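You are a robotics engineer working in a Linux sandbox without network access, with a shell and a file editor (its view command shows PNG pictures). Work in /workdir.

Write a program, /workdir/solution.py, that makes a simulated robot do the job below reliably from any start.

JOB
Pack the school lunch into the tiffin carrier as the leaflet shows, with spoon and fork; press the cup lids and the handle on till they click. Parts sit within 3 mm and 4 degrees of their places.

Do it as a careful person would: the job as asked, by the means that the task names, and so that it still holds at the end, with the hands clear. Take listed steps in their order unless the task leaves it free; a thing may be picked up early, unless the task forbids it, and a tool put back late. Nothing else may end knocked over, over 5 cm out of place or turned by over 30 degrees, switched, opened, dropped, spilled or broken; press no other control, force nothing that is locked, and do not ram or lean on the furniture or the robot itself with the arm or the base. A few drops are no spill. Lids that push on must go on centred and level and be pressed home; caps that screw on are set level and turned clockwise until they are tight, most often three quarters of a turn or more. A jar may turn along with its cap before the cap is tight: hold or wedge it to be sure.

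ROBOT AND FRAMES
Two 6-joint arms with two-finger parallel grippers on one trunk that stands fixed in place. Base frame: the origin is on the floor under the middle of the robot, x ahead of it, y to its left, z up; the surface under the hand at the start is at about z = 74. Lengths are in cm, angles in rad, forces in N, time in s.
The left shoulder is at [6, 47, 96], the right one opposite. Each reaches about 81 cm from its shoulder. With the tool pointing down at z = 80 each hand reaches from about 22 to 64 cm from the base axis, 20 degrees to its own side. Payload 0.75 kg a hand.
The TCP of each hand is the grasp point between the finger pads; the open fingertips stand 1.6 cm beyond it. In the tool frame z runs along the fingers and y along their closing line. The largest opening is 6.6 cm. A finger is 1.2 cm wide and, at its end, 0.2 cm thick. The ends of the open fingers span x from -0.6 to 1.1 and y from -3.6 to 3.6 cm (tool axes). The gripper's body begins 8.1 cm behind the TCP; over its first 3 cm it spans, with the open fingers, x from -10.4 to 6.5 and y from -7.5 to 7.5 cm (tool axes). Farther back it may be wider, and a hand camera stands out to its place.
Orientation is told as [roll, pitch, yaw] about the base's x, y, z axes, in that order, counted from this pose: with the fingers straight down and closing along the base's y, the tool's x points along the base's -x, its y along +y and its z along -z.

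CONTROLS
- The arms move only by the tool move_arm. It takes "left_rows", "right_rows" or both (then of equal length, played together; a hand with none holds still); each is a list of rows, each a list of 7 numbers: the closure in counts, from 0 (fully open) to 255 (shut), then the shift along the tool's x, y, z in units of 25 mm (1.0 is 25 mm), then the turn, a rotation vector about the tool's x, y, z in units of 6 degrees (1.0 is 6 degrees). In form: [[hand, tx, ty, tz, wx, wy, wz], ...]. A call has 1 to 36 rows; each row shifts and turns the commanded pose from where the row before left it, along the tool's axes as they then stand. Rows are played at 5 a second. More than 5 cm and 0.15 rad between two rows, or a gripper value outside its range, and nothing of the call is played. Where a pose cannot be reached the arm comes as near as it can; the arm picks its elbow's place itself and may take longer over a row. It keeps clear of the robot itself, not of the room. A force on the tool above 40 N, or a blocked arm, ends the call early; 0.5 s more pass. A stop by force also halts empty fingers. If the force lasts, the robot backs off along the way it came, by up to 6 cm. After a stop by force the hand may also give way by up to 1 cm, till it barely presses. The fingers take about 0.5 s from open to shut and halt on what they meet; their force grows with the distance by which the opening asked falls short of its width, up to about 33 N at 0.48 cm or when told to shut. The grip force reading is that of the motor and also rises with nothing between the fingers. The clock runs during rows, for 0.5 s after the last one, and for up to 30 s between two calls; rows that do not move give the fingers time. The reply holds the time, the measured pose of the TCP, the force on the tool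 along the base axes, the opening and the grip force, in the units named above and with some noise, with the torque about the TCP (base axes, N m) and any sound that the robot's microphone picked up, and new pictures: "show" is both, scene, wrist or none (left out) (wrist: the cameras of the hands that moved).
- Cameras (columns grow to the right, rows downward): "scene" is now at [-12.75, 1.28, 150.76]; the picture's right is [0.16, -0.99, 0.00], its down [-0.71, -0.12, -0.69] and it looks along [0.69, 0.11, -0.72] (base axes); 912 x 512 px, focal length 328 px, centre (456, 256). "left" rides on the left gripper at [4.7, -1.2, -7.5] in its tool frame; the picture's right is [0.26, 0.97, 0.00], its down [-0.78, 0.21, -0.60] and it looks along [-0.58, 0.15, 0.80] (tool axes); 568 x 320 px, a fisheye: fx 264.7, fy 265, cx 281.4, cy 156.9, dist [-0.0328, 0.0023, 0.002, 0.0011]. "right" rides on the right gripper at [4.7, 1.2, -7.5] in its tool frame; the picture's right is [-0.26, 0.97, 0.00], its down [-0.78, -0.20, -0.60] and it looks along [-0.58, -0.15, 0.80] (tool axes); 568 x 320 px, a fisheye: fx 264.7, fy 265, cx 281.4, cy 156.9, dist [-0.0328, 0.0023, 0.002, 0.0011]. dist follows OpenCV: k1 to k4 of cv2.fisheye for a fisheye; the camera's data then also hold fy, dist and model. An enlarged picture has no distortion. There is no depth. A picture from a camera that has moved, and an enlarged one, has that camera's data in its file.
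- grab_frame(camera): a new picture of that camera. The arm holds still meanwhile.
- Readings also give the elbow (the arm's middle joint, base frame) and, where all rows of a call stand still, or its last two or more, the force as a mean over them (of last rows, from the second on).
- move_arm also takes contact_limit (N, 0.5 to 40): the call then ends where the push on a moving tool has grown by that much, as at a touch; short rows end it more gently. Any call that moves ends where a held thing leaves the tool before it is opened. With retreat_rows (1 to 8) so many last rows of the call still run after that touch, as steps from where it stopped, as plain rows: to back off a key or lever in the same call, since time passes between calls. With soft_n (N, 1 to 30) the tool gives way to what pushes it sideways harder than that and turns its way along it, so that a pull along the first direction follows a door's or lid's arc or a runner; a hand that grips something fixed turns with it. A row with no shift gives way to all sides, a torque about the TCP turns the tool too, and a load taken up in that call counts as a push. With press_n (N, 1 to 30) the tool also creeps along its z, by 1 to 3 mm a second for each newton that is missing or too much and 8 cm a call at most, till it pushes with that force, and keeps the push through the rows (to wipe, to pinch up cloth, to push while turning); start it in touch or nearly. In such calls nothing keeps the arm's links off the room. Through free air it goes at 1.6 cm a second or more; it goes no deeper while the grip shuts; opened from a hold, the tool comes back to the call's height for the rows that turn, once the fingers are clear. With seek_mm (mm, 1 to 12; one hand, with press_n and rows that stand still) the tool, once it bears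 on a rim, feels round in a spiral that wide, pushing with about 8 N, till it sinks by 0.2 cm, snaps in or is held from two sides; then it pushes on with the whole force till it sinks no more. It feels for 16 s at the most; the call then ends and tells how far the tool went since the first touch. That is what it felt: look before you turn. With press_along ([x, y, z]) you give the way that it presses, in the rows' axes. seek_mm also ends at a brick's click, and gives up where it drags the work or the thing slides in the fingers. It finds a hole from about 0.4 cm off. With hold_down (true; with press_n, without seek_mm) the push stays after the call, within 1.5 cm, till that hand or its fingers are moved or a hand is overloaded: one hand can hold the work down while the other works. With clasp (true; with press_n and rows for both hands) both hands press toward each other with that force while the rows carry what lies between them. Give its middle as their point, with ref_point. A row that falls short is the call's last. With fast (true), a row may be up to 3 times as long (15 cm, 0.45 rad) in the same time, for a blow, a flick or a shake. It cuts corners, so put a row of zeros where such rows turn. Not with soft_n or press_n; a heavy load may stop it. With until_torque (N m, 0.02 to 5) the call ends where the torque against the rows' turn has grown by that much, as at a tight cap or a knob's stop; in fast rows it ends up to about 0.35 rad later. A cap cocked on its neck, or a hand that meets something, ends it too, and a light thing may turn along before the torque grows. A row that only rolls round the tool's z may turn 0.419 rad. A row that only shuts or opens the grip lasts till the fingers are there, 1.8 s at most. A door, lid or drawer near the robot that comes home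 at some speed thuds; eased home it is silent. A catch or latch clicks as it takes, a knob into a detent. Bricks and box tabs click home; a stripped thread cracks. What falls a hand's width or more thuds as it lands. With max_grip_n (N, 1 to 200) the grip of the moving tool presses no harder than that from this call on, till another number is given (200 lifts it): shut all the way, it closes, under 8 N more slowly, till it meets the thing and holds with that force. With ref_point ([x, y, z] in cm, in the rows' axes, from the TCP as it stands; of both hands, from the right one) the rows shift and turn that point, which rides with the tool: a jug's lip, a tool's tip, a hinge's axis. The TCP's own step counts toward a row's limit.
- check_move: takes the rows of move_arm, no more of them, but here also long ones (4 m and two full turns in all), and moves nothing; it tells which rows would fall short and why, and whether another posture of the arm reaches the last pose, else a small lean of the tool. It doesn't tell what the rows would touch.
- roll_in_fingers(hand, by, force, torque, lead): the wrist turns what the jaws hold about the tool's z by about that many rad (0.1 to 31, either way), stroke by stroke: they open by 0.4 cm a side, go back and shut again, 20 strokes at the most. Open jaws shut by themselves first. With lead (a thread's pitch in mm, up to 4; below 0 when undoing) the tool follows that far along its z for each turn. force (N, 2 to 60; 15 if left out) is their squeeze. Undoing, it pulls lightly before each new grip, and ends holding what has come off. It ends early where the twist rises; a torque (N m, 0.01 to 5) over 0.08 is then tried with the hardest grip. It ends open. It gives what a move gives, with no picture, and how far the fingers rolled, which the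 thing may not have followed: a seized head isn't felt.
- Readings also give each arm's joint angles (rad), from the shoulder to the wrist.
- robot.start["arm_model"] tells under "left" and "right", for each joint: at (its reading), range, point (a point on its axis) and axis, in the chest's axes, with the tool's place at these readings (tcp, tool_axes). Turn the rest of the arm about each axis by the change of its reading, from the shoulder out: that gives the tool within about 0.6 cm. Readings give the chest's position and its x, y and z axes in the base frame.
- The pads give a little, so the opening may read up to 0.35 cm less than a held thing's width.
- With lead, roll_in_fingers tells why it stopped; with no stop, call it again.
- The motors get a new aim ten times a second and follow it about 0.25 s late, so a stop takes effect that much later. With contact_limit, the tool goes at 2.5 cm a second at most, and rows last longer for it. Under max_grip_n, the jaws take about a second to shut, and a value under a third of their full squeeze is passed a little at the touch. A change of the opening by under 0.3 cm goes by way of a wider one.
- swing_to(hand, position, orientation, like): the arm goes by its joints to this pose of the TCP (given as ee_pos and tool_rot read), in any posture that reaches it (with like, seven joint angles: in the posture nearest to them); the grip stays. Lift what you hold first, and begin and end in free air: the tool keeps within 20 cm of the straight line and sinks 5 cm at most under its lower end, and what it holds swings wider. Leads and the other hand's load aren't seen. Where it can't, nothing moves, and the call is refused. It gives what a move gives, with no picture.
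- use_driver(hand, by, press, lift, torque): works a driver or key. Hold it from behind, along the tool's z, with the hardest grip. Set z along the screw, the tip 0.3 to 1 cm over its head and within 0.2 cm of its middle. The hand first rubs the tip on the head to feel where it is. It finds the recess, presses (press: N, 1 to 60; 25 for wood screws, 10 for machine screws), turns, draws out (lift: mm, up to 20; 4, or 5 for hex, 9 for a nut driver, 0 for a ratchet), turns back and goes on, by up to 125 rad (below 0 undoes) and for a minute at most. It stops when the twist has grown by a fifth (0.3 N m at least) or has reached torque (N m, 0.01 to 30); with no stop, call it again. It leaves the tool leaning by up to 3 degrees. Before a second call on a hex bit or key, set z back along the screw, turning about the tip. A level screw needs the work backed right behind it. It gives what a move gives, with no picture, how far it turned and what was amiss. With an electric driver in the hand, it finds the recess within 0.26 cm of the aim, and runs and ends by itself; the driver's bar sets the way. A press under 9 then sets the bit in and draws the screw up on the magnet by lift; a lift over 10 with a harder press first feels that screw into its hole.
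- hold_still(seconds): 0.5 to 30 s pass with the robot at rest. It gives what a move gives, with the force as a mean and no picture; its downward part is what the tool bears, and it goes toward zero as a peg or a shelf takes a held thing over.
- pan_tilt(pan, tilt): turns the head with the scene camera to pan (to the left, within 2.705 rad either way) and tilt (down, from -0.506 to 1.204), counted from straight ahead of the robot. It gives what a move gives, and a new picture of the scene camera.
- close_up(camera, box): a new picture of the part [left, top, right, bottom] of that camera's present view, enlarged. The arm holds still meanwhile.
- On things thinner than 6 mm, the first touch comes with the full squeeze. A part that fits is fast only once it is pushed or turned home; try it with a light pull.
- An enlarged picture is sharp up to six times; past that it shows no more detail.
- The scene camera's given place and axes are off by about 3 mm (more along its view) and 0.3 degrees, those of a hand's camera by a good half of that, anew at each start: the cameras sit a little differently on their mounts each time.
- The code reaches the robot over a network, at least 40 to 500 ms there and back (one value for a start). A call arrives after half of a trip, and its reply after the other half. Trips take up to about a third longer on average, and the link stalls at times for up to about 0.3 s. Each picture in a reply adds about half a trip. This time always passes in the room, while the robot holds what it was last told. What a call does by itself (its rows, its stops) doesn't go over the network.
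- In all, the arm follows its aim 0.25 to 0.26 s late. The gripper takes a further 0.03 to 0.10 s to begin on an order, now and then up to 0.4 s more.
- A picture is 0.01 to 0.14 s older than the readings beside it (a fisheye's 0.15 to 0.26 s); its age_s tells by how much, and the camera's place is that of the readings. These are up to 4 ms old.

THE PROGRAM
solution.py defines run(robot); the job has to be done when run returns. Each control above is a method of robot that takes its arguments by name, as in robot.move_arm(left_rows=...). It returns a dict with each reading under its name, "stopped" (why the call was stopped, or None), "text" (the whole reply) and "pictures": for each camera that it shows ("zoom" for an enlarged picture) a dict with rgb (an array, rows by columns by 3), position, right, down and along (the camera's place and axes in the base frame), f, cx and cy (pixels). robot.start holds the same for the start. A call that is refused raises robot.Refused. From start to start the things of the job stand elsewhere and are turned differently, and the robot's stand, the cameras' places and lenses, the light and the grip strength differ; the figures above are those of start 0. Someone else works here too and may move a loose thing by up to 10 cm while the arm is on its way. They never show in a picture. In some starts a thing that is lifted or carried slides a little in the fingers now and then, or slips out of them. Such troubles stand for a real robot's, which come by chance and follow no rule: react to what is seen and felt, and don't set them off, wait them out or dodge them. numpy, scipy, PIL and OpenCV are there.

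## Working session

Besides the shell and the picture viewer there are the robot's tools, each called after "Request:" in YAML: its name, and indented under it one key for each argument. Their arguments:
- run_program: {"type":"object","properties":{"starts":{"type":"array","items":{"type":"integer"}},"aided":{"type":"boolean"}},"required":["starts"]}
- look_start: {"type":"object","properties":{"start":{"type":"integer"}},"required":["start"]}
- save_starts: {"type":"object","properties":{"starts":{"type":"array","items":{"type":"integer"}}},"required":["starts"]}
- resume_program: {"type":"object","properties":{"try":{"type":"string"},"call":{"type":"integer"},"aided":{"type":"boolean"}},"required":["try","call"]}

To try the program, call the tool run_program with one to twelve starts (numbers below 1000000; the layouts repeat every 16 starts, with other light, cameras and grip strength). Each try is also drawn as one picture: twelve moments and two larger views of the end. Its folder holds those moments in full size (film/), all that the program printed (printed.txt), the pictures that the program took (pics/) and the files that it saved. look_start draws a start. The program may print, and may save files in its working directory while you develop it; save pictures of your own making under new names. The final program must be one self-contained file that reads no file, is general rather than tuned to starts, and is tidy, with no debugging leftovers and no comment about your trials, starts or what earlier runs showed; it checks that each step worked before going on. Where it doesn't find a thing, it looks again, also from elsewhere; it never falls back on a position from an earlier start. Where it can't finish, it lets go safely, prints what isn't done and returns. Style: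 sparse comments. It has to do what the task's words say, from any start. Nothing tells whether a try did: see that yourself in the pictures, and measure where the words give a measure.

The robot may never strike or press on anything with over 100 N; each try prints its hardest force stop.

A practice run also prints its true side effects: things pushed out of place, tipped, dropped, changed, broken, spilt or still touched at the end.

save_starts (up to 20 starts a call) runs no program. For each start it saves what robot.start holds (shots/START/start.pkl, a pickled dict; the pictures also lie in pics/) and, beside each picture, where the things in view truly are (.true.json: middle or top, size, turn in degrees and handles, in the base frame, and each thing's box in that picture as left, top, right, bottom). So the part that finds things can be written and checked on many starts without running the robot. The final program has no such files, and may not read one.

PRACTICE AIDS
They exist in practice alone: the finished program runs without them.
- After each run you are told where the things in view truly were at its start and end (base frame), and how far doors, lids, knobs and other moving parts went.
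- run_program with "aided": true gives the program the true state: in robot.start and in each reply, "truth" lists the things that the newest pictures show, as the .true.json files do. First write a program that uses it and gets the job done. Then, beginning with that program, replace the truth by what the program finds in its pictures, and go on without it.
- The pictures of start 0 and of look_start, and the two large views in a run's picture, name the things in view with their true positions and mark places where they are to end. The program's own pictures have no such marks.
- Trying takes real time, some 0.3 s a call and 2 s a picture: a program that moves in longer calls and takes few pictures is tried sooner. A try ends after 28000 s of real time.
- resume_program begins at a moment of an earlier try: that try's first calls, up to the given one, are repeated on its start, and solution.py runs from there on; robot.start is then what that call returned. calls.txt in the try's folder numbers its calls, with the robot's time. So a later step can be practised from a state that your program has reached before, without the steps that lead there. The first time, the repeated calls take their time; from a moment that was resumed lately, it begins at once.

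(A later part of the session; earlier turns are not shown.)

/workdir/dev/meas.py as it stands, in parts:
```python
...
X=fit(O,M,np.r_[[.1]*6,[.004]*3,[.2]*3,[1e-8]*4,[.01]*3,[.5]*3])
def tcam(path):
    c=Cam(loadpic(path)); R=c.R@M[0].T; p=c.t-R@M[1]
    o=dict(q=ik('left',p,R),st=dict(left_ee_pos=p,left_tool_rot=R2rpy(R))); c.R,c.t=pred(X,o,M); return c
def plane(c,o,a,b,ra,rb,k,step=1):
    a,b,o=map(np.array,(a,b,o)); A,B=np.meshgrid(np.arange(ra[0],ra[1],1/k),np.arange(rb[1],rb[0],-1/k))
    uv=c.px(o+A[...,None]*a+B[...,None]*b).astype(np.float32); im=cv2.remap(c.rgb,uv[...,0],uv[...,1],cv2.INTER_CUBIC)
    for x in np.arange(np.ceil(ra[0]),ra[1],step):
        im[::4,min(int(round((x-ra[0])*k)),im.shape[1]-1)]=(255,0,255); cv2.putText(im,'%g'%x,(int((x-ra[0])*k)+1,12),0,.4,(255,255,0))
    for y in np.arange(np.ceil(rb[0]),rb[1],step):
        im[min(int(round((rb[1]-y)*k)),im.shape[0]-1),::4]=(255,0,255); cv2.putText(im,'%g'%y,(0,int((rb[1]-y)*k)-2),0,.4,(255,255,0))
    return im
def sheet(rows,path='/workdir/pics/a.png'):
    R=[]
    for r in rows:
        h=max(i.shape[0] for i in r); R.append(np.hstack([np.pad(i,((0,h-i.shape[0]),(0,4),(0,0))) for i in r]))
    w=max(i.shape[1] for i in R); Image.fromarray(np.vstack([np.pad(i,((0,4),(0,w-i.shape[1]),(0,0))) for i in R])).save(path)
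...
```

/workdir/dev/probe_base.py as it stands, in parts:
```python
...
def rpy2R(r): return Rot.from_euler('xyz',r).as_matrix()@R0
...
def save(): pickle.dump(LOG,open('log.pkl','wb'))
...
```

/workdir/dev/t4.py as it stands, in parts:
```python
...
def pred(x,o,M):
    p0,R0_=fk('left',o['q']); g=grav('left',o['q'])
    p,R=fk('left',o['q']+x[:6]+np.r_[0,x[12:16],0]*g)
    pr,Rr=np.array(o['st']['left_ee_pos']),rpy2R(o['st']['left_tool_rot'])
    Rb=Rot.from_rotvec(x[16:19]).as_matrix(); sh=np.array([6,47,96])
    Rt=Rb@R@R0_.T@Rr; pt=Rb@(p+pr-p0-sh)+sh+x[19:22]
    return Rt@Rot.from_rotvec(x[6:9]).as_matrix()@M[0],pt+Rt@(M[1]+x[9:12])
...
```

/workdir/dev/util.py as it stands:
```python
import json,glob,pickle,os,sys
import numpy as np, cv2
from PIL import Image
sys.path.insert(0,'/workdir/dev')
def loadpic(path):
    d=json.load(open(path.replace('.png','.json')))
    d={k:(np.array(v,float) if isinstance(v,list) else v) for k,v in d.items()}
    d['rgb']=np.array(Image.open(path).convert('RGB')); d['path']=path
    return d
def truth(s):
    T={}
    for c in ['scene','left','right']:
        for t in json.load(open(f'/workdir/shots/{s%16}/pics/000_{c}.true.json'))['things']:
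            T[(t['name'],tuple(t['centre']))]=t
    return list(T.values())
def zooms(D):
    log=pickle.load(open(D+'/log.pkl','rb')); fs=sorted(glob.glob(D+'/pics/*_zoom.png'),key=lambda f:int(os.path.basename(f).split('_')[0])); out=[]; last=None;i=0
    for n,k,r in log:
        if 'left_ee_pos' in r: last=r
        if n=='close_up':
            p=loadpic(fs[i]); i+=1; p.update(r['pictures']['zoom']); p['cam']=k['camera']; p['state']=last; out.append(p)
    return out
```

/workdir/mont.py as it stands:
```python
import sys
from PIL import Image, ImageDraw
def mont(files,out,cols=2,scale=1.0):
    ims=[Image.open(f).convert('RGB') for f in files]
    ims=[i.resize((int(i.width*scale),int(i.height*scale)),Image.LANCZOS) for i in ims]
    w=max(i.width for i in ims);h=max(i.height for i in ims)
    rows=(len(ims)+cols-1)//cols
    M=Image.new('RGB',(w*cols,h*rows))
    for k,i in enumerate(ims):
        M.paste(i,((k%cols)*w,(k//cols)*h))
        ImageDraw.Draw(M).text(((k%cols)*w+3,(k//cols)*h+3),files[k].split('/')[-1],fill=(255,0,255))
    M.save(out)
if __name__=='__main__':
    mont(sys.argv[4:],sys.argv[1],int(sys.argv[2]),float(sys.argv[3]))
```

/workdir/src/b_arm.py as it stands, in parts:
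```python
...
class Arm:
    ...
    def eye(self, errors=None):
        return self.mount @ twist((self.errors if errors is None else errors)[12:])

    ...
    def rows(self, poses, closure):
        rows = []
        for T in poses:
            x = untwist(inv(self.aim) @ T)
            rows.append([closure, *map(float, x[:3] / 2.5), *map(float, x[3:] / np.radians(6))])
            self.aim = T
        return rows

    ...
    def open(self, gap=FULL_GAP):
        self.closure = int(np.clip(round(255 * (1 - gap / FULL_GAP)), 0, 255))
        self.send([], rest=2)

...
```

View /workdir/start0/pics/000_scene.png

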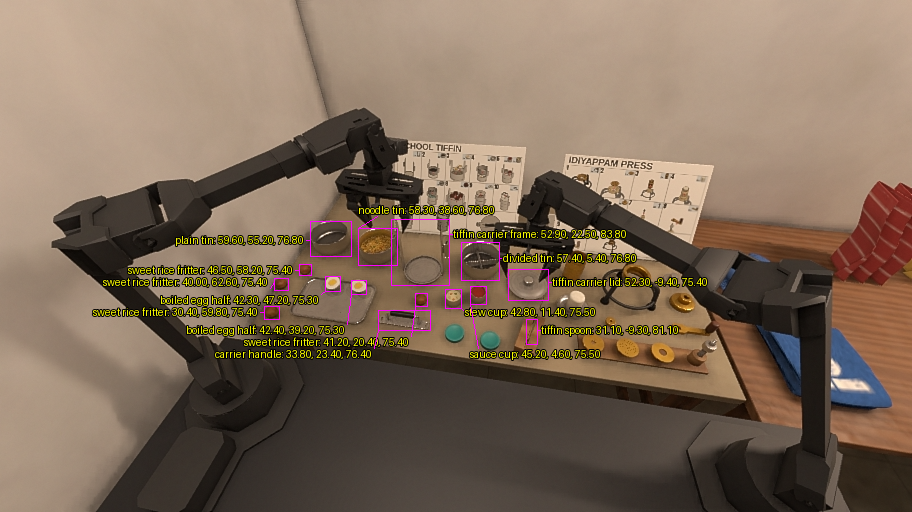

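```bash
cd /workdir && ls runs/008_start2 runs/008_start2/pics | head -60; python3 -c "
from PIL import Image
im=Image.open('dev/leaf.png'); print(im.size); im.resize((1400,1000)).save('pics/a.png')"; python3 mont.py pics/b.png 4 0.45 $(ls runs/008_start2/pics/*zoom.png)
```

```text
runs/008_start2:
calls.txt
film
film.png
log.pkl
out.txt
pics
printed.txt
solution.py

runs/008_start2/pics:
000_left.json
000_left.png
000_right.json
000_right.png
000_scene.json
000_scene.png
002_scene.json
002_scene.png
005_zoom.json
005_zoom.png
008_zoom.json
008_zoom.png
010_zoom.json
010_zoom.png
013_zoom.json
013_zoom.png
015_zoom.json
015_zoom.png
017_zoom.json
017_zoom.png
020_zoom.json
020_zoom.png
022_zoom.json
022_zoom.png
025_zoom.json
025_zoom.png
027_zoom.json
027_zoom.png
029_zoom.json
029_zoom.png
032_zoom.json
032_zoom.png
034_zoom.json
034_zoom.png
037_zoom.json
037_zoom.png
039_zoom.json
039_zoom.png
041_zoom.json
041_zoom.png
(2520, 1800)
```

View /workdir/pics/a.png

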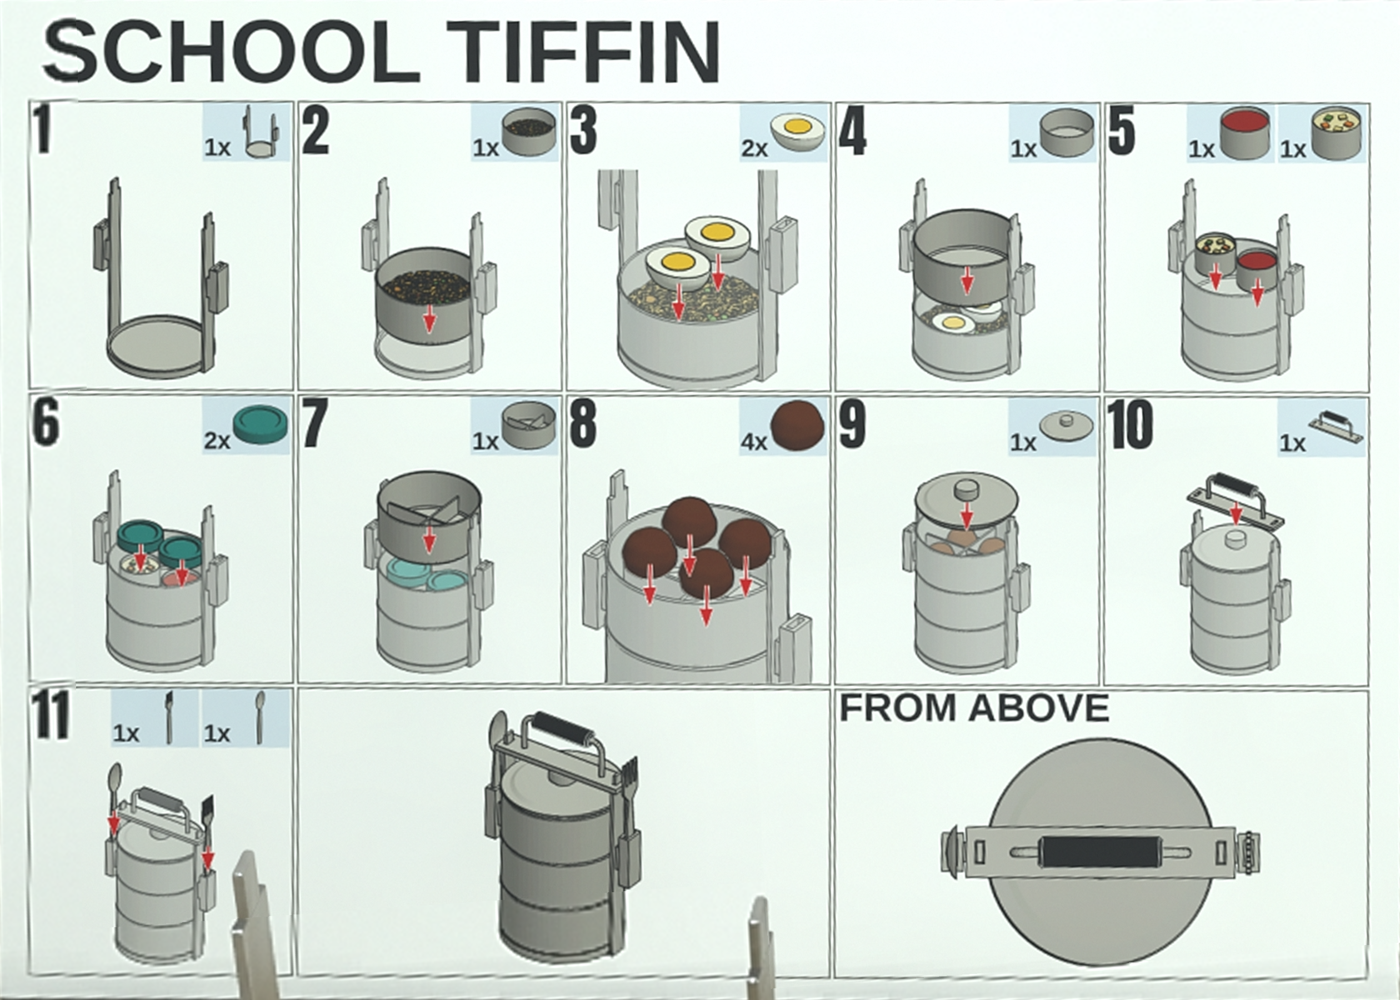

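View /workdir/pics/b.png

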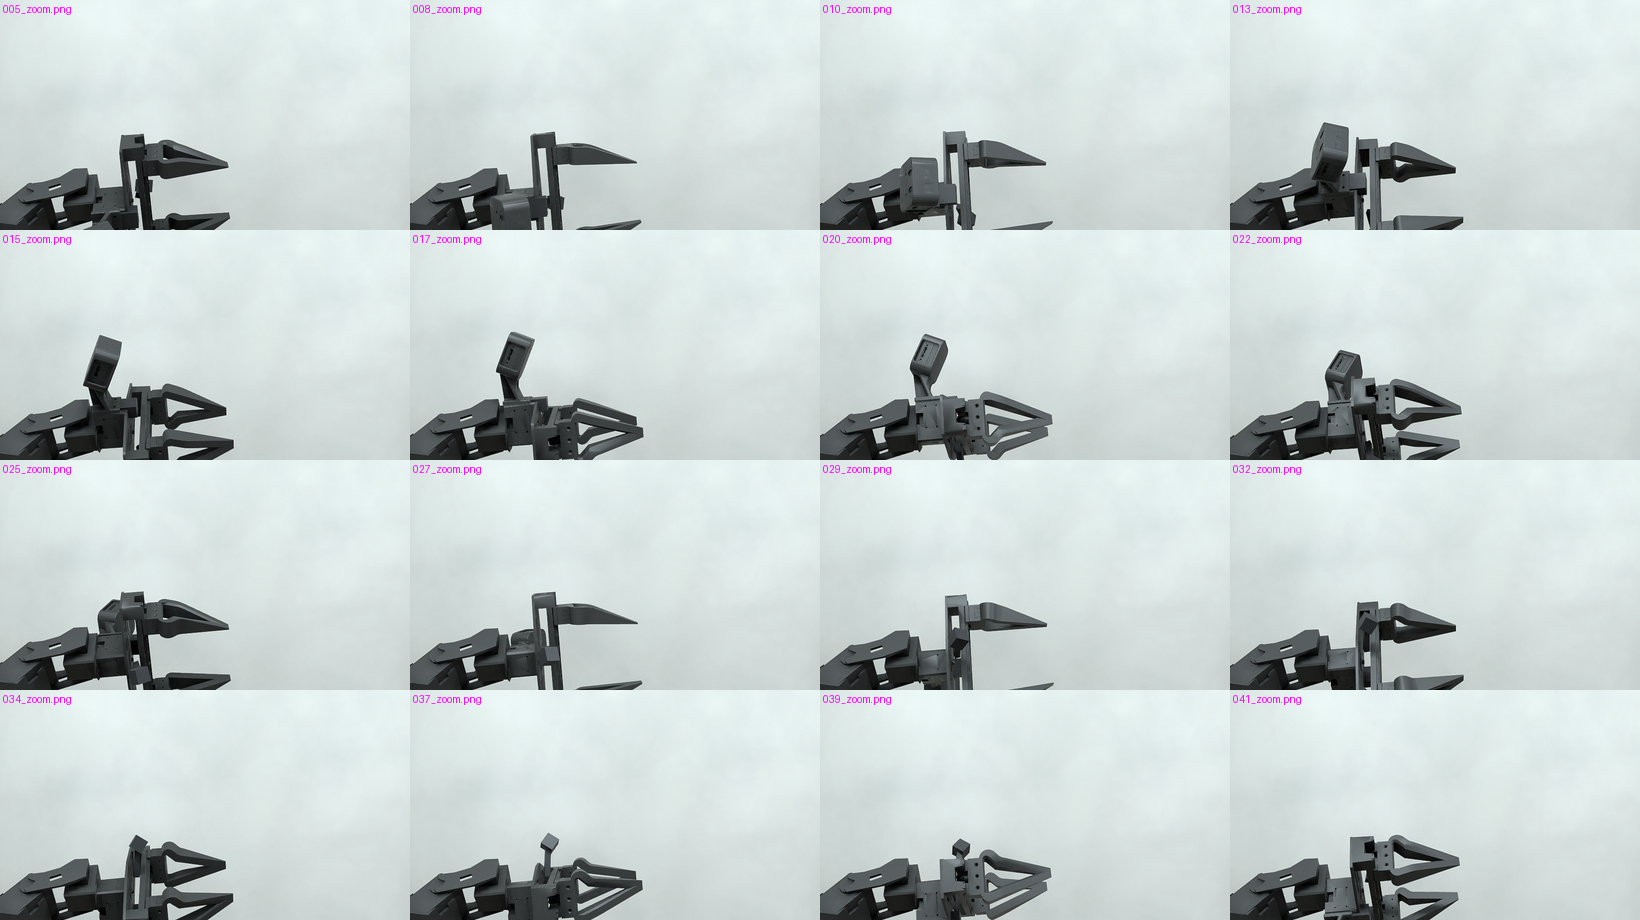

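```bash
cd /workdir/dev && cat > hull.py <<'EOF'
from meas import *
Z=zooms('/workdir/runs/008_start2')
V=[]
for p in Z:
    c=Cam(p); st=p['state']; pr,Rr=np.array(st['left_ee_pos']),rpy2R(st['left_tool_rot'])
    q=q6(st,'left'); o=dict(q=q,st=st)
    R,t=pred(X*np.r_[np.ones(6),np.zeros(6),np.ones(10)],o,(np.eye(3),np.zeros(3)))
    g=cv2.cvtColor(c.rgb,cv2.COLOR_RGB2GRAY).astype(np.float32)
    m=g<165
    sd=cv2.distanceTransform((~m).astype(np.uint8),cv2.DIST_L2,5)-cv2.distanceTransform(m.astype(np.uint8),cv2.DIST_L2,5)
    V.append((c,R,t,sd))
# finger tips: rightmost silhouette points near the predicted tips
def tips(x):
    r=[]
    for c,R,t,sd in V:
        for s in (-1,1):
            for e in (-1,1):
                P=t+x[:3]+R@[x[3]+e*.4,s*3.38+x[4],1.45]
                u=c.px(P)
                if 3<u[1]<508: r.append(map_coordinates(sd,[[u[1]],[u[0]]],order=1)[0])
    return np.array(r)
G=np.stack(np.meshgrid(np.arange(-3,3.5,.1),np.arange(2,7,.1),np.arange(-7,2,.1),indexing='ij'),-1)
def carve(G,d,tol=0.7):
    keep=np.ones(G.shape[:3],bool)
    for c,R,t,sd in V:
        u=c.px(G@R.T+t+d); ok=(u[...,1]>1)&(u[...,1]<510)
        v=map_coordinates(sd,[u[...,1],u[...,0]],order=1,mode='nearest'); keep&=~ok|(v<tol)
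    return keep
from scipy.optimize import minimize
Gs=np.concatenate([G[::2,::2,45::2],G[::2,::2,45::2]*[1,-1,1]],1)
def vol(d):
    w=np.ones(Gs.shape[:3])
    for c,R,t,sd in V:
        u=c.px(Gs@R.T+t+np.r_[0,0,0]+d[0]*V[0][0].R[:,1]+d[1]*V[0][0].R[:,2]); ok=(u[...,1]>1)&(u[...,1]<510)
        v=map_coordinates(sd,[u[...,1],u[...,0]],order=1,mode='nearest'); w=np.minimum(w,np.where(ok,1/(1+np.exp(np.clip(v,-20,20))),1))
    return -w.sum()
best=min(((vol([a,b]),a,b) for a in np.arange(-1,1.1,.25) for b in (-1,0,1)))
s=minimize(vol,best[1:],method='Nelder-Mead',options=dict(xatol=.01,fatol=.1)); print(best,s.x,s.fun, V[0][0].f, np.linalg.norm(V[0][2]-V[0][0].t))
d=s.x[0]*V[0][0].R[:,1]+s.x[1]*V[0][0].R[:,2]
G=np.stack(np.meshgrid(np.arange(-3,3.5,.05),np.arange(2,7,.05),np.arange(-8,2.5,.25),indexing='ij'),-1)
for sg in (1,-1):
    K=carve(G*[1,sg,1],d,.3); print('finger',sg)
    for k in range(K.shape[2]-1,-1,-2):
        if K[:,:,k].any():
            P=G[:,:,k][K[:,:,k]]; print('z %.2f x %.2f %.2f y %.2f %.2f'%(P[0,2],P[:,0].min(),P[:,0].max(),P[:,1].min(),P[:,1].max()), 'outer x',P[P[:,1]>P[:,1].max()-.15][:,0].min().round(2),P[P[:,1]>P[:,1].max()-.15][:,0].max().round(2))
G=np.stack(np.meshgrid(np.arange(-13,8,.1),np.arange(-9,9,.1),np.arange(-22,-6,.5),indexing='ij'),-1)
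K=carve(G,d,.3)
ims=[cv2.putText(np.dstack([K[:,:,k].astype(np.uint8)*255]*3).copy(),'%.1f'%G[0,0,k,2],(0,12),0,.5,(255,0,255)) for k in range(K.shape[2]-1,1,-1)][:24]
for im in ims: im[::10,::10]=(0,160,0); im[130,:]=(255,0,0); im[:,90]=(255,0,0)
sheet([ims[i:i+8] for i in range(0,24,8)])
EOF
python3 hull.py
```

```text
(np.float64(-1247.1431309129052), np.float64(-0.5), -1) [ 4.92998234 35.62847605] -3885.654169206281 1200.2 60.85546876339936
finger 1
z 2.25 x 0.05 0.65 y 5.30 5.45 outer x 0.05 0.65
z 1.75 x -0.45 1.45 y 5.25 5.85 outer x -0.35 1.1
z 1.25 x -0.65 1.55 y 5.30 6.10 outer x -0.55 1.2
z 0.75 x -0.80 1.70 y 5.30 6.35 outer x -0.7 1.2
z 0.25 x -1.05 1.80 y 5.30 6.55 outer x -0.9 1.5
z -0.25 x -1.30 1.90 y 5.35 6.85 outer x -0.95 0.85
z -0.75 x -1.50 2.10 y 5.40 6.95 outer x -1.25 1.9
z -1.25 x -1.70 2.20 y 5.45 6.95 outer x -1.55 2.05
z -1.75 x -1.90 2.25 y 5.50 6.95 outer x -1.8 2.2
z -2.25 x -2.10 2.35 y 5.50 6.95 outer x -2.0 2.3
z -2.75 x -2.25 2.45 y 5.55 6.95 outer x -2.2 2.45
z -3.25 x -2.45 2.60 y 5.60 6.95 outer x -2.45 2.6
z -3.75 x -2.65 2.70 y 5.70 6.95 outer x -2.65 2.7
z -4.25 x -2.85 2.75 y 5.60 6.95 outer x -2.85 2.75
z -4.75 x -3.00 2.85 y 5.80 6.95 outer x -3.0 2.85
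z -5.25 x -3.00 2.90 y 5.65 6.95 outer x -3.0 2.9
z -5.75 x -3.00 3.00 y 5.65 6.95 outer x -3.0 3.0
z -6.25 x -3.00 3.20 y 5.65 6.95 outer x -3.0 3.2
z -6.75 x -3.00 3.45 y 5.70 6.95 outer x -3.0 3.45
z -7.25 x -3.00 3.45 y 5.85 6.95 outer x -3.0 3.45
z -7.75 x -3.00 3.45 y 5.90 6.95 outer x -3.0 3.45
finger -1
z 2.25 x -0.20 0.75 y 5.10 5.50 outer x -0.15 0.7
z 1.75 x -0.45 1.40 y 5.10 5.75 outer x -0.3 1.3
z 1.25 x -0.70 1.55 y 5.15 5.95 outer x -0.55 1.5
z 0.75 x -0.90 1.70 y 5.20 6.30 outer x -0.45 1.15
z 0.25 x -1.10 1.85 y 5.20 6.50 outer x -0.8 1.35
z -0.25 x -1.35 1.95 y 5.25 6.80 outer x -0.7 1.1
z -0.75 x -1.55 2.05 y 5.25 6.95 outer x -1.15 1.5
z -1.25 x -1.70 2.20 y 5.30 6.95 outer x -1.55 2.05
z -1.75 x -1.85 2.30 y 5.35 6.95 outer x -1.8 2.15
z -2.25 x -2.10 2.35 y 5.40 6.95 outer x -2.1 2.3
z -2.75 x -2.25 2.45 y 5.45 6.95 outer x -2.25 2.4
z -3.25 x -2.45 2.55 y 5.50 6.95 outer x -2.45 2.55
z -3.75 x -2.65 2.65 y 5.55 6.95 outer x -2.65 2.65
z -4.25 x -2.80 2.80 y 5.60 6.95 outer x -2.8 2.8
z -4.75 x -2.95 2.85 y 5.60 6.95 outer x -2.95 2.85
z -5.25 x -3.00 2.95 y 5.65 6.95 outer x -3.0 2.95
z -5.75 x -3.00 3.00 y 5.65 6.95 outer x -3.0 3.0
z -6.25 x -3.00 3.10 y 5.75 6.95 outer x -3.0 3.1
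z -6.75 x -3.00 3.45 y 5.75 6.95 outer x -3.0 3.45
z -7.25 x -3.00 3.45 y 5.90 6.95 outer x -3.0 3.45
z -7.75 x -3.00 3.45 y 5.95 6.95 outer x -3.0 3.45
```

View /workdir/pics/a.png

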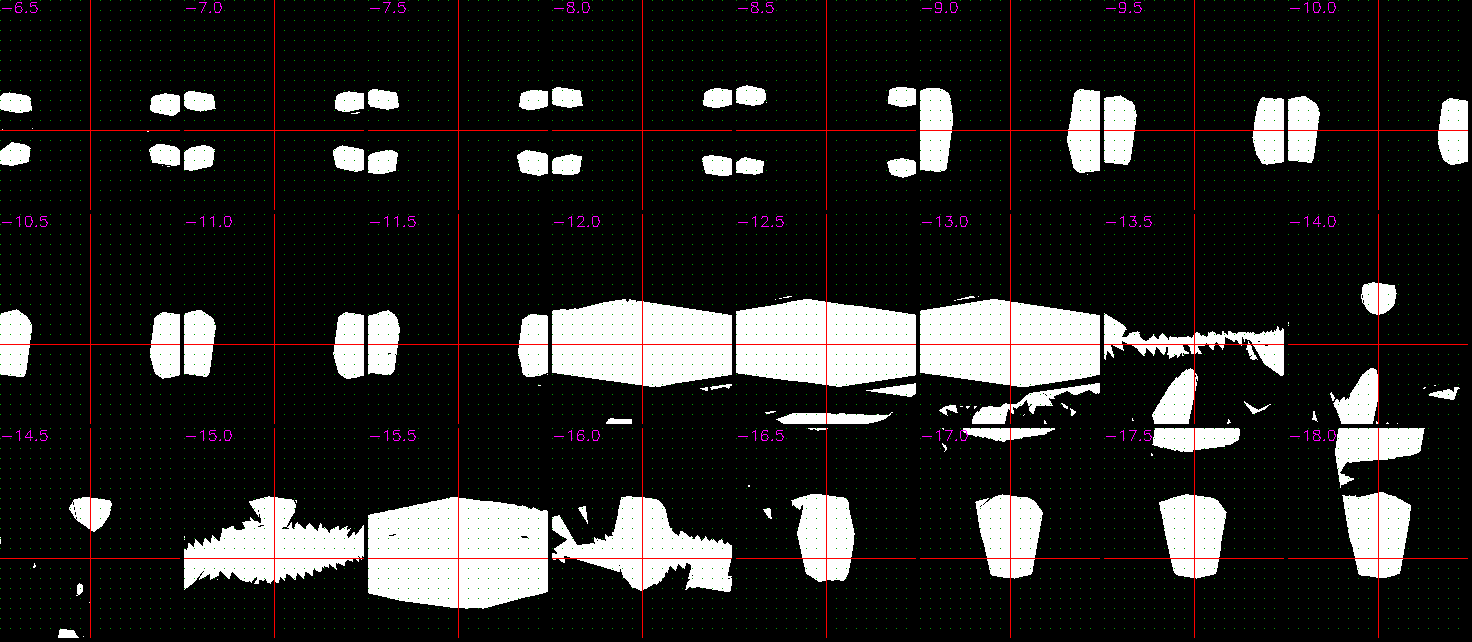

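```bash
cd /workdir/dev && sed -i "s/^best=min.*/best=min(((vol([a,0]),a,0) for a in np.arange(-1,1.1,.03)))/; s/^s=minimize.*/print(best)/; s/^d=s.x.*/d=best[1]*V[0][0].R[:,1]/" hull.py && python3 hull.py
```

```text
(np.float64(-1313.4208633434064), np.float64(-0.3399999999999994), 0)
finger 1
z 0.25 x -0.30 0.90 y 3.25 3.65 outer x -0.3 0.9
z -0.25 x -0.50 1.05 y 3.25 3.90 outer x -0.5 1.0
z -0.75 x -0.75 1.15 y 3.30 4.15 outer x -0.7 1.1
z -1.25 x -0.95 1.30 y 3.35 4.40 outer x -0.8 1.2
z -1.75 x -1.15 1.40 y 3.40 4.65 outer x -1.0 1.25
z -2.25 x -1.35 1.50 y 3.45 4.90 outer x -1.15 0.95
z -2.75 x -1.55 1.60 y 3.50 5.15 outer x -1.2 0.85
z -3.25 x -1.70 1.70 y 3.55 5.35 outer x -1.5 1.25
z -3.75 x -1.95 1.85 y 3.50 5.55 outer x -1.7 1.25
z -4.25 x -2.15 1.95 y 3.50 5.75 outer x -1.85 1.6
z -4.75 x -2.30 2.15 y 3.55 5.90 outer x -2.0 1.45
z -5.25 x -2.50 2.65 y 3.60 5.95 outer x -2.25 1.9
z -5.75 x -2.65 2.85 y 3.70 6.00 outer x -2.45 2.3
z -6.25 x -2.70 2.85 y 3.80 6.20 outer x -1.95 -0.45
z -6.75 x -2.10 2.10 y 3.65 6.15 outer x -1.7 0.95
z -7.25 x -2.05 2.15 y 3.70 6.15 outer x -1.5 0.8
z -7.75 x -2.05 2.15 y 3.70 6.15 outer x -1.5 0.7
finger -1
z 0.25 x -0.35 0.90 y 3.25 3.65 outer x -0.3 0.9
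z -0.25 x -0.55 1.05 y 3.25 3.90 outer x -0.5 1.0
z -0.75 x -0.75 1.20 y 3.30 4.20 outer x -0.6 1.05
z -1.25 x -1.00 1.30 y 3.35 4.40 outer x -0.85 1.2
z -1.75 x -1.15 1.45 y 3.40 4.65 outer x -0.65 1.25
z -2.25 x -1.35 1.45 y 3.40 4.85 outer x -1.25 1.4
z -2.75 x -1.55 1.60 y 3.50 5.10 outer x -1.0 1.4
z -3.25 x -1.75 1.70 y 3.50 5.30 outer x -1.65 1.55
z -3.75 x -1.95 1.80 y 3.50 5.50 outer x -1.8 1.65
z -4.25 x -2.15 1.90 y 3.55 5.70 outer x -2.0 1.8
z -4.75 x -2.35 2.15 y 3.60 5.90 outer x -1.45 1.9
z -5.25 x -2.55 2.60 y 3.75 6.05 outer x -0.1 2.05
z -5.75 x -2.75 2.80 y 3.80 6.00 outer x -1.95 2.5
z -6.25 x -2.80 2.70 y 3.75 6.15 outer x 0.65 2.15
z -6.75 x -2.20 2.05 y 3.65 6.15 outer x -0.6 1.55
z -7.25 x -2.15 2.05 y 3.70 6.15 outer x -0.5 1.55
z -7.75 x -2.20 2.00 y 3.75 6.10 outer x -1.4 1.7
```

View /workdir/pics/a.png

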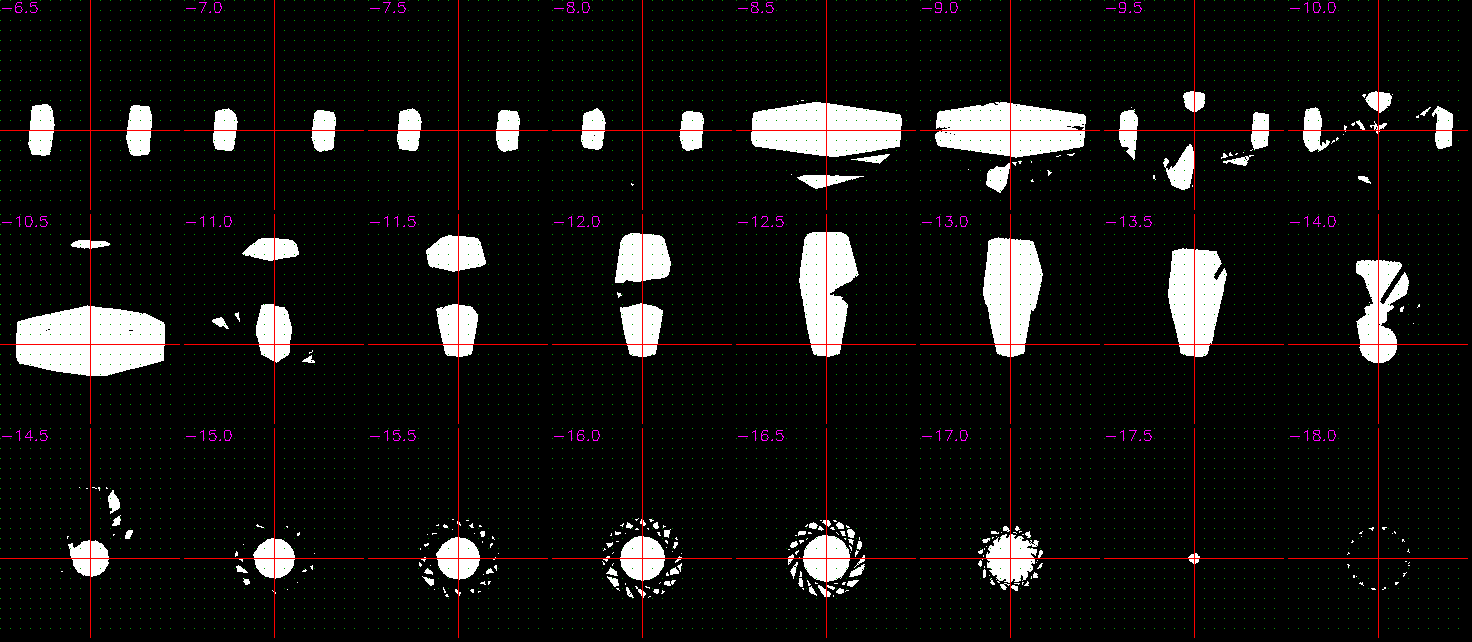

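```bash
cd /workdir/dev && cat > t9.py <<'EOF'
from meas import *
Z=zooms('/workdir/runs/008_start2'); rows=[]
for i in (9,13):
    p=Z[i]; c=Cam(p); st=p['state']
    R,t=pred(X*np.r_[np.ones(6),np.zeros(6),np.ones(10)],dict(q=q6(st,'left'),st=st),(np.eye(3),np.zeros(3)))
    t=t-.34*c.R[:,1]; print(R.T@c.R[:,2], R.T@(c.t-t),X[19:])
    rows.append([plane(c,t,R[:,2],R[:,1]*np.sign(R[2,1]),(-12,3),(0,8),55) if i==9 else plane(c,t-R[:,1]*1.2,R[:,2],R[:,0]*np.sign(R[2,0]),(-12,3),(-1,7),55)])
sheet([[rows[0][0],rows[1][0]]])
EOF
python3 t9.py
```

```text
[-0.99741234  0.0456495   0.05554055] [ 59.79961772 -11.58142778  -4.7433232 ] [-0.88725211  0.35586471 -0.025962  ]
[-0.03016889 -0.99806029  0.05445641] [10.75489337 60.00652228 -4.691739  ] [-0.88725211  0.35586471 -0.025962  ]
```

View /workdir/pics/a.png

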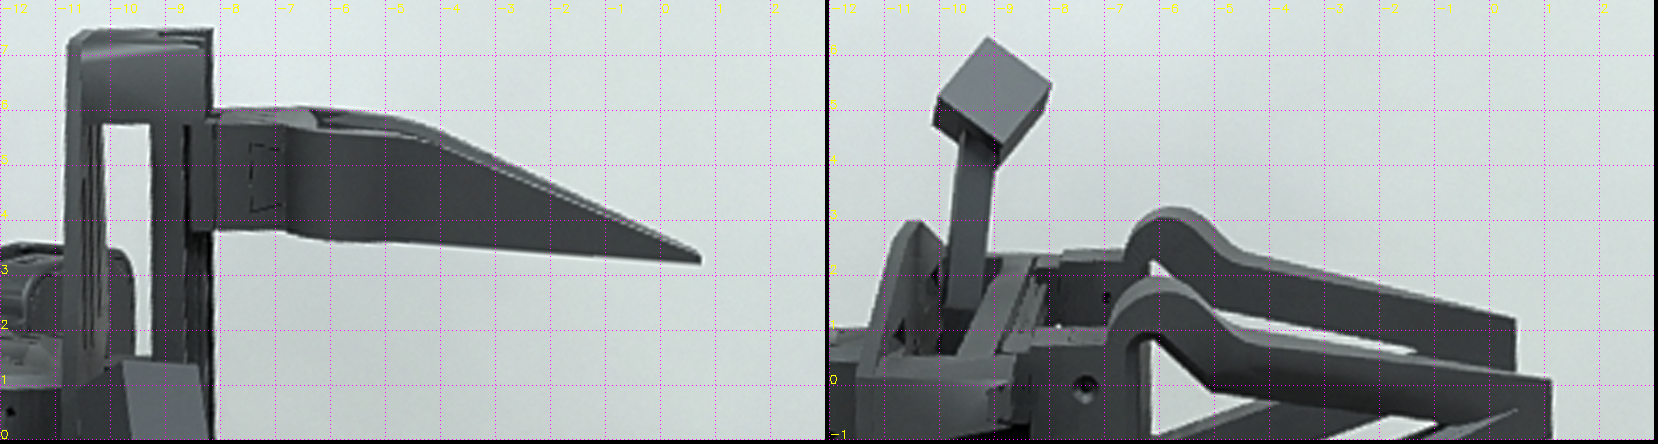

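```bash
cd /workdir
cd dev && python3 -c "
from util import *
for s in range(16):
    T=truth(s); o=[]
    for key in ('frame','noodle','plain','divided','carrier lid','stew','sauce','handle','spoon','fork'):
        t=[t for t in T if key in t['name']]
        if not t: o.append(key+' -'); continue
        c=t[0]['centre']; o.append('%s %.0f,%.0f,%d L%.0f'%(key[:3],c[0],c[1],t[0]['yaw'],np.hypot(c[0]-6,c[1]-47))+(' R%.0f'%np.hypot(c[0]-6,c[1]+47) if key in('carrier lid',) else ''))
    print(s,' | '.join(o))
"
```

```text
0 fra 53,22,-90 L53 | noo 58,39,89 L53 | pla 60,55,147 L54 | div 57,5,107 L66 | car 52,-9,86 L73 R60 | ste 43,11,167 L51 | sau 45,5,92 L58 | han 34,23,-90 L36 | spo 31,-9,-105 L62 | for 37,-11,-105 L66
1 fra 53,22,-90 L53 | noo 58,39,85 L52 | pla 59,55,63 L54 | div 58,6,110 L66 | car 58,-11,94 L78 R63 | ste 38,5,55 L53 | sau 41,17,106 L46 | han 62,22,81 L62 | spo 32,-7,-99 L60 | for 38,-8,-99 L64
2 fra 53,22,-90 L53 | noo 55,39,94 L50 | pla 58,54,83 L52 | div 56,6,104 L65 | car 59,-10,102 L78 R65 | ste 43,10,68 L52 | sau 44,-0,78 L61 | han 42,22,-100 L44 | spo 35,-12,-88 L66 | for 41,-12,-88 L68
3 fra 53,22,-90 L53 | noo 60,39,89 L54 | pla 56,53,98 L50 | div 59,6,106 L67 | car 59,-11,88 L79 R64 | ste 33,2,-165 L52 | sau 44,6,37 L56 | han 41,23,85 L42 | spo 35,-8,-89 L62 | for 41,-8,-89 L65
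4 fra 53,22,-90 L53 | noo 60,40,87 L54 | pla 54,56,93 L48 | div 61,5,102 L69 | car 50,-10,91 L72 R57 | ste 39,12,-173 L48 | sau 33,4,-47 L51 | han 37,25,73 L38 | spo 34,-8,-72 L61 | for 40,-6,-72 L63
5 fra 58,27,175 L55 | noo 58,44,-84 L52 | pla 60,60,1 L56 | div 56,11,114 L61 | car 53,-4,95 L70 R63 | ste 41,19,89 L45 | sau 44,6,90 L55 | han 43,31,-63 L41 | spo 36,-2,-104 L58 | for 42,-4,-104 L62
6 fra 54,23,-88 L53 | noo 60,39,90 L55 | pla 53,53,91 L47 | div 58,6,110 L66 | car 52,-9,90 L73 R60 | ste 46,3,66 L60 | sau 33,-16,-153 L69 | han 40,23,-84 L41 | spo 34,-8,-90 L62 | for 41,-8,-90 L65
7 fra 54,23,-89 L54 | noo 56,40,85 L50 | pla 60,53,89 L54 | div 58,6,110 L66 | car 61,-11,89 L80 R66 | ste 42,9,61 L53 | sau 34,-17,-151 L70 | han 44,22,-85 L46 | spo 31,-10,-89 L62 | for 37,-10,-89 L65
8 fra 51,22,6 L51 | noo 57,39,97 L52 | pla 56,54,96 L51 | div 61,7,101 L68 | car 53,-9,89 L73 R60 | ste 44,8,98 L54 | sau 34,-15,72 L68 | han 34,19,-9 L39 | spo 36,-8,-91 L62 | for 42,-8,-91 L66
9 fra 56,23,-89 L55 | noo 57,40,91 L52 | pla 53,56,89 L48 | div 58,6,108 L67 | car 60,-10,91 L79 R66 | ste 39,8,-9 L51 | sau 36,-15,-68 L69 | han 42,20,86 L45 | spo 34,-6,-102 L60 | for 41,-8,-102 L65
10 fra 54,23,-91 L53 | noo 58,40,87 L52 | pla 54,56,112 L49 | div 57,6,101 L65 | car 54,-10,92 L75 R61 | ste 30,21,-18 L36 | sau 37,-16,128 L70 | han 42,14,-114 L49 | spo 34,-6,-91 L60 | for 41,-6,-91 L64
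11 fra 58,23,-92 L57 | noo 62,40,90 L57 | pla 61,55,99 L56 | div 63,6,106 L70 | car 63,-11,94 L82 R67 | ste 37,29,113 L36 | sau 40,-14,29 L70 | han 44,20,90 L47 | spo 37,-7,-95 L62 | for 44,-7,-95 L66
12 fra 53,22,-90 L53 | noo 59,40,85 L54 | pla 58,56,92 L53 | div 58,6,110 L66 | car 58,-11,91 L78 R63 | ste 41,9,-133 L52 | sau 40,-1,59 L59 | han 41,22,-81 L43 | spo 34,-11,-69 L65 | for 40,-9,-69 L65
13 fra 52,22,1 L53 | noo 58,37,110 L53 | pla 55,54,93 L50 | div 60,6,115 L67 | car 60,-11,84 L79 R65 | ste 29,24,93 L33 | sau 46,11,88 L54 | han 36,24,-81 L38 | spo 36,-5,-107 L60 | for 42,-7,-107 L65
14 fra 53,22,-90 L53 | noo 58,39,92 L52 | pla 59,55,-64 L53 | div 51,7,92 L60 | car 52,-8,81 L72 R61 | ste 39,20,3 L43 | sau 39,9,35 L51 | han 32,25,78 L34 | spo 33,-7,-94 L60 | for 40,-7,-94 L64
15 fra 53,22,-90 L53 | noo 56,40,88 L51 | pla 56,56,98 L51 | div 58,6,110 L66 | car 56,-10,94 L75 R62 | ste 45,10,69 L54 | sau 31,-18,-171 L69 | han 40,25,-73 L41 | spo 35,-7,-68 L61 | for 41,-4,-68 L62
```

```bash
cd /workdir && ls runs/003_start0/pics runs/007_start2/pics | tr '\n' ' '; python3 mont.py pics/a.png 2 0.9 runs/003_start5/pics/*zoom.png runs/003_start1/pics/*zoom.png | head
```

```text
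runs/003_start0/pics: 000_left.json 000_left.png 000_right.json 000_right.png 000_scene.json 000_scene.png 003_scene.json 003_scene.png 004_zoom.json 004_zoom.png 005_zoom.json 005_zoom.png 006_zoom.json 006_zoom.png  runs/007_start2/pics: 000_left.json 000_left.png 000_right.json 000_right.png 000_scene.json 000_scene.png 005_zoom.json 005_zoom.png 006_zoom.json 006_zoom.png 007_zoom.json 007_zoom.png 008_zoom.json 008_zoom.png 009_zoom.json 009_zoom.png 010_zoom.json 010_zoom.png 011_zoom.json 011_zoom.png 012_zoom.json 012_zoom.png 013_zoom.json 013_zoom.png 014_zoom.json 014_zoom.png 015_zoom.json 015_zoom.png 018_zoom.json 018_zoom.png 020_zoom.json 020_zoom.png 024_zoom.json 024_zoom.png 025_zoom.json 025_zoom.png 027_zoom.json 027_zoom.png 028_zoom.json 028_zoom.png 029_zoom.json 029_zoom.png 032_zoom.json 032_zoom.png 033_zoom.json 033_zoom.png 034_zoom.json 034_zoom.png 035_zoom.json 035_zoom.png 039_zoom.json 039_zoom.png 044_zoom.json 044_zoom.png 045_zoom.json 045_zoom.png 046_zoom.json 046_zoom.png 049_zoom.json 049_zoom.png 
```

View /workdir/pics/a.png

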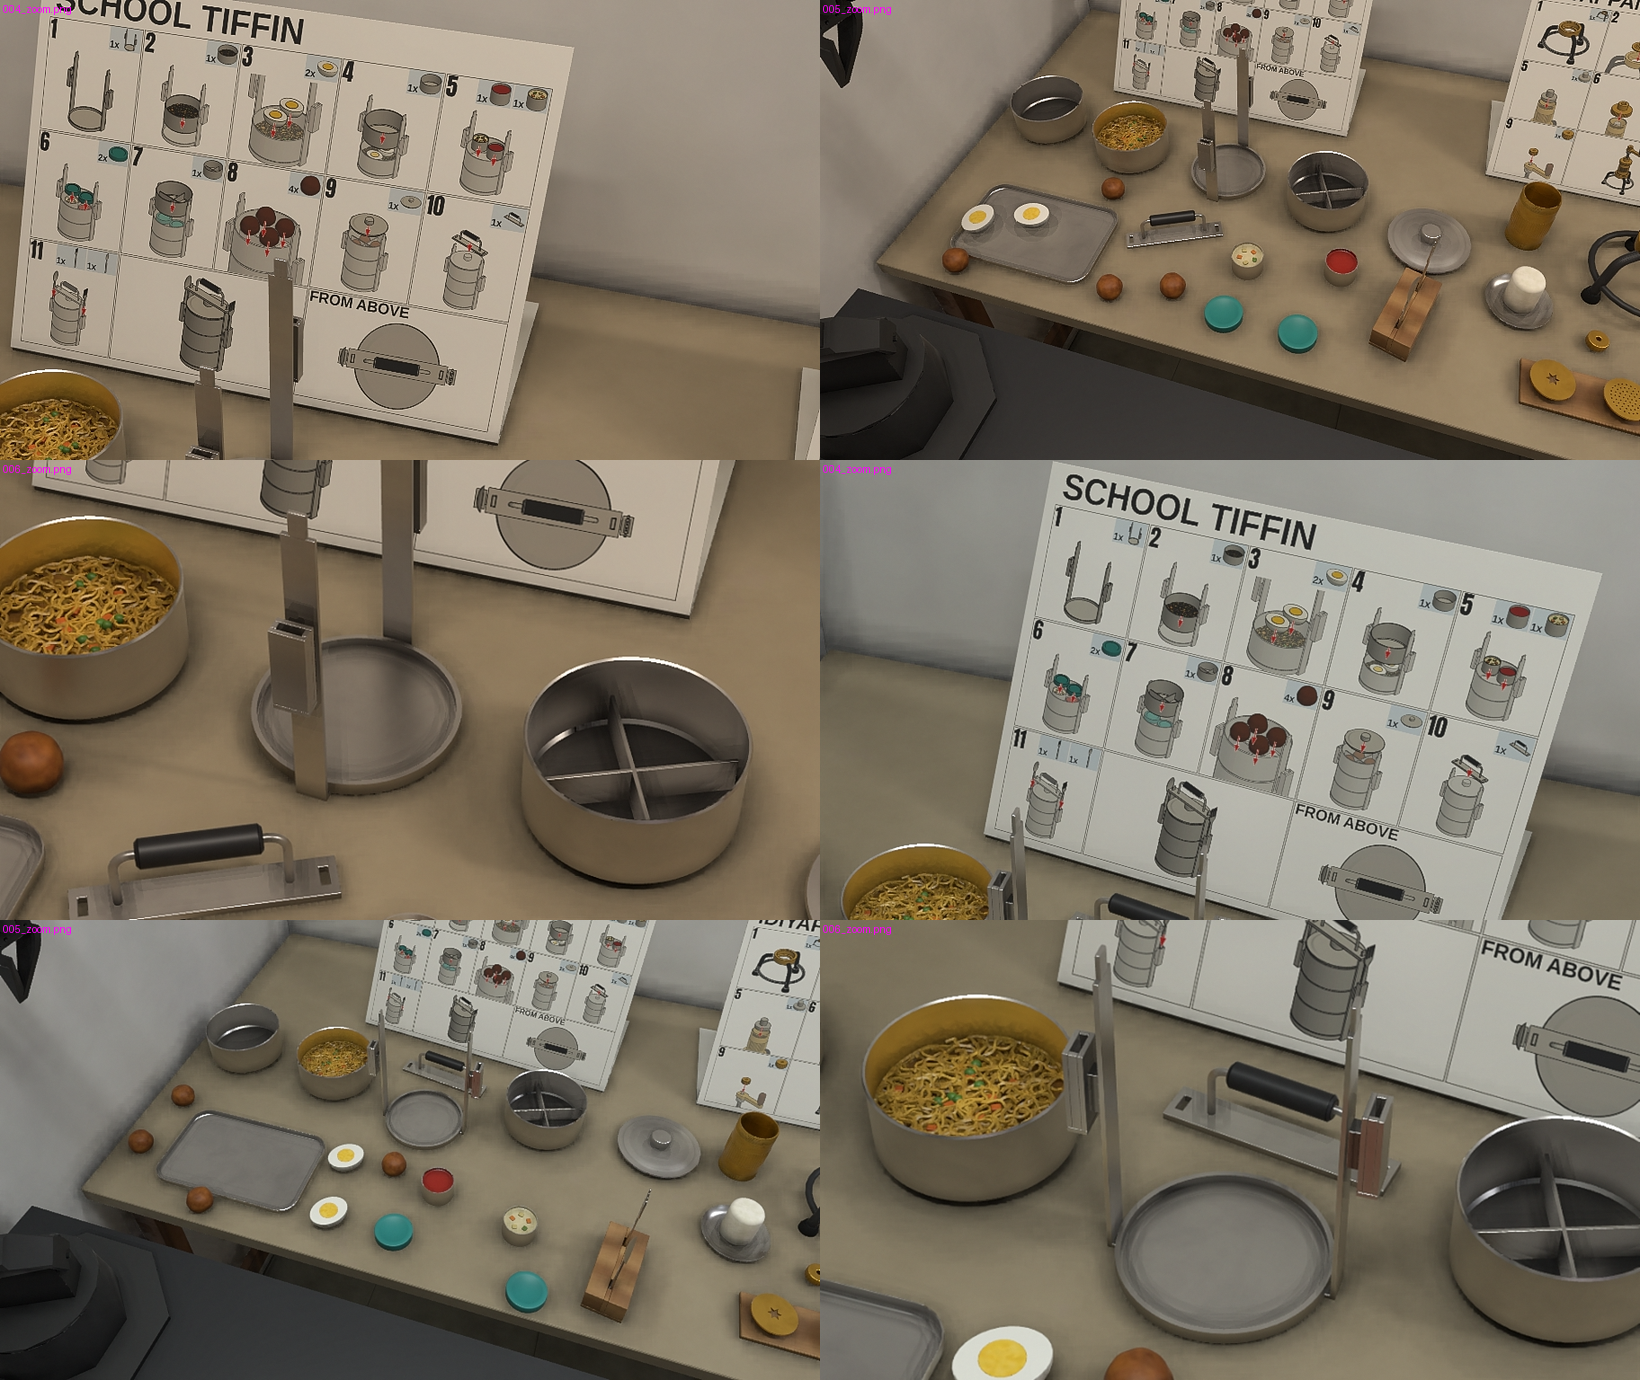

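```bash
cd /workdir && P=runs/007_start2/pics; python3 mont.py pics/a.png 4 0.72 $P/018_zoom.png $P/024_zoom.png $P/025_zoom.png $P/027_zoom.png $P/028_zoom.png $P/029_zoom.png $P/033_zoom.png $P/034_zoom.png $P/035_zoom.png $P/044_zoom.png $P/046_zoom.png $P/049_zoom.png; python3 mont.py pics/b.png 3 0.6 $P/00[5-9]_zoom.png $P/01[0-5]_zoom.png
```

```text
(no output)
```

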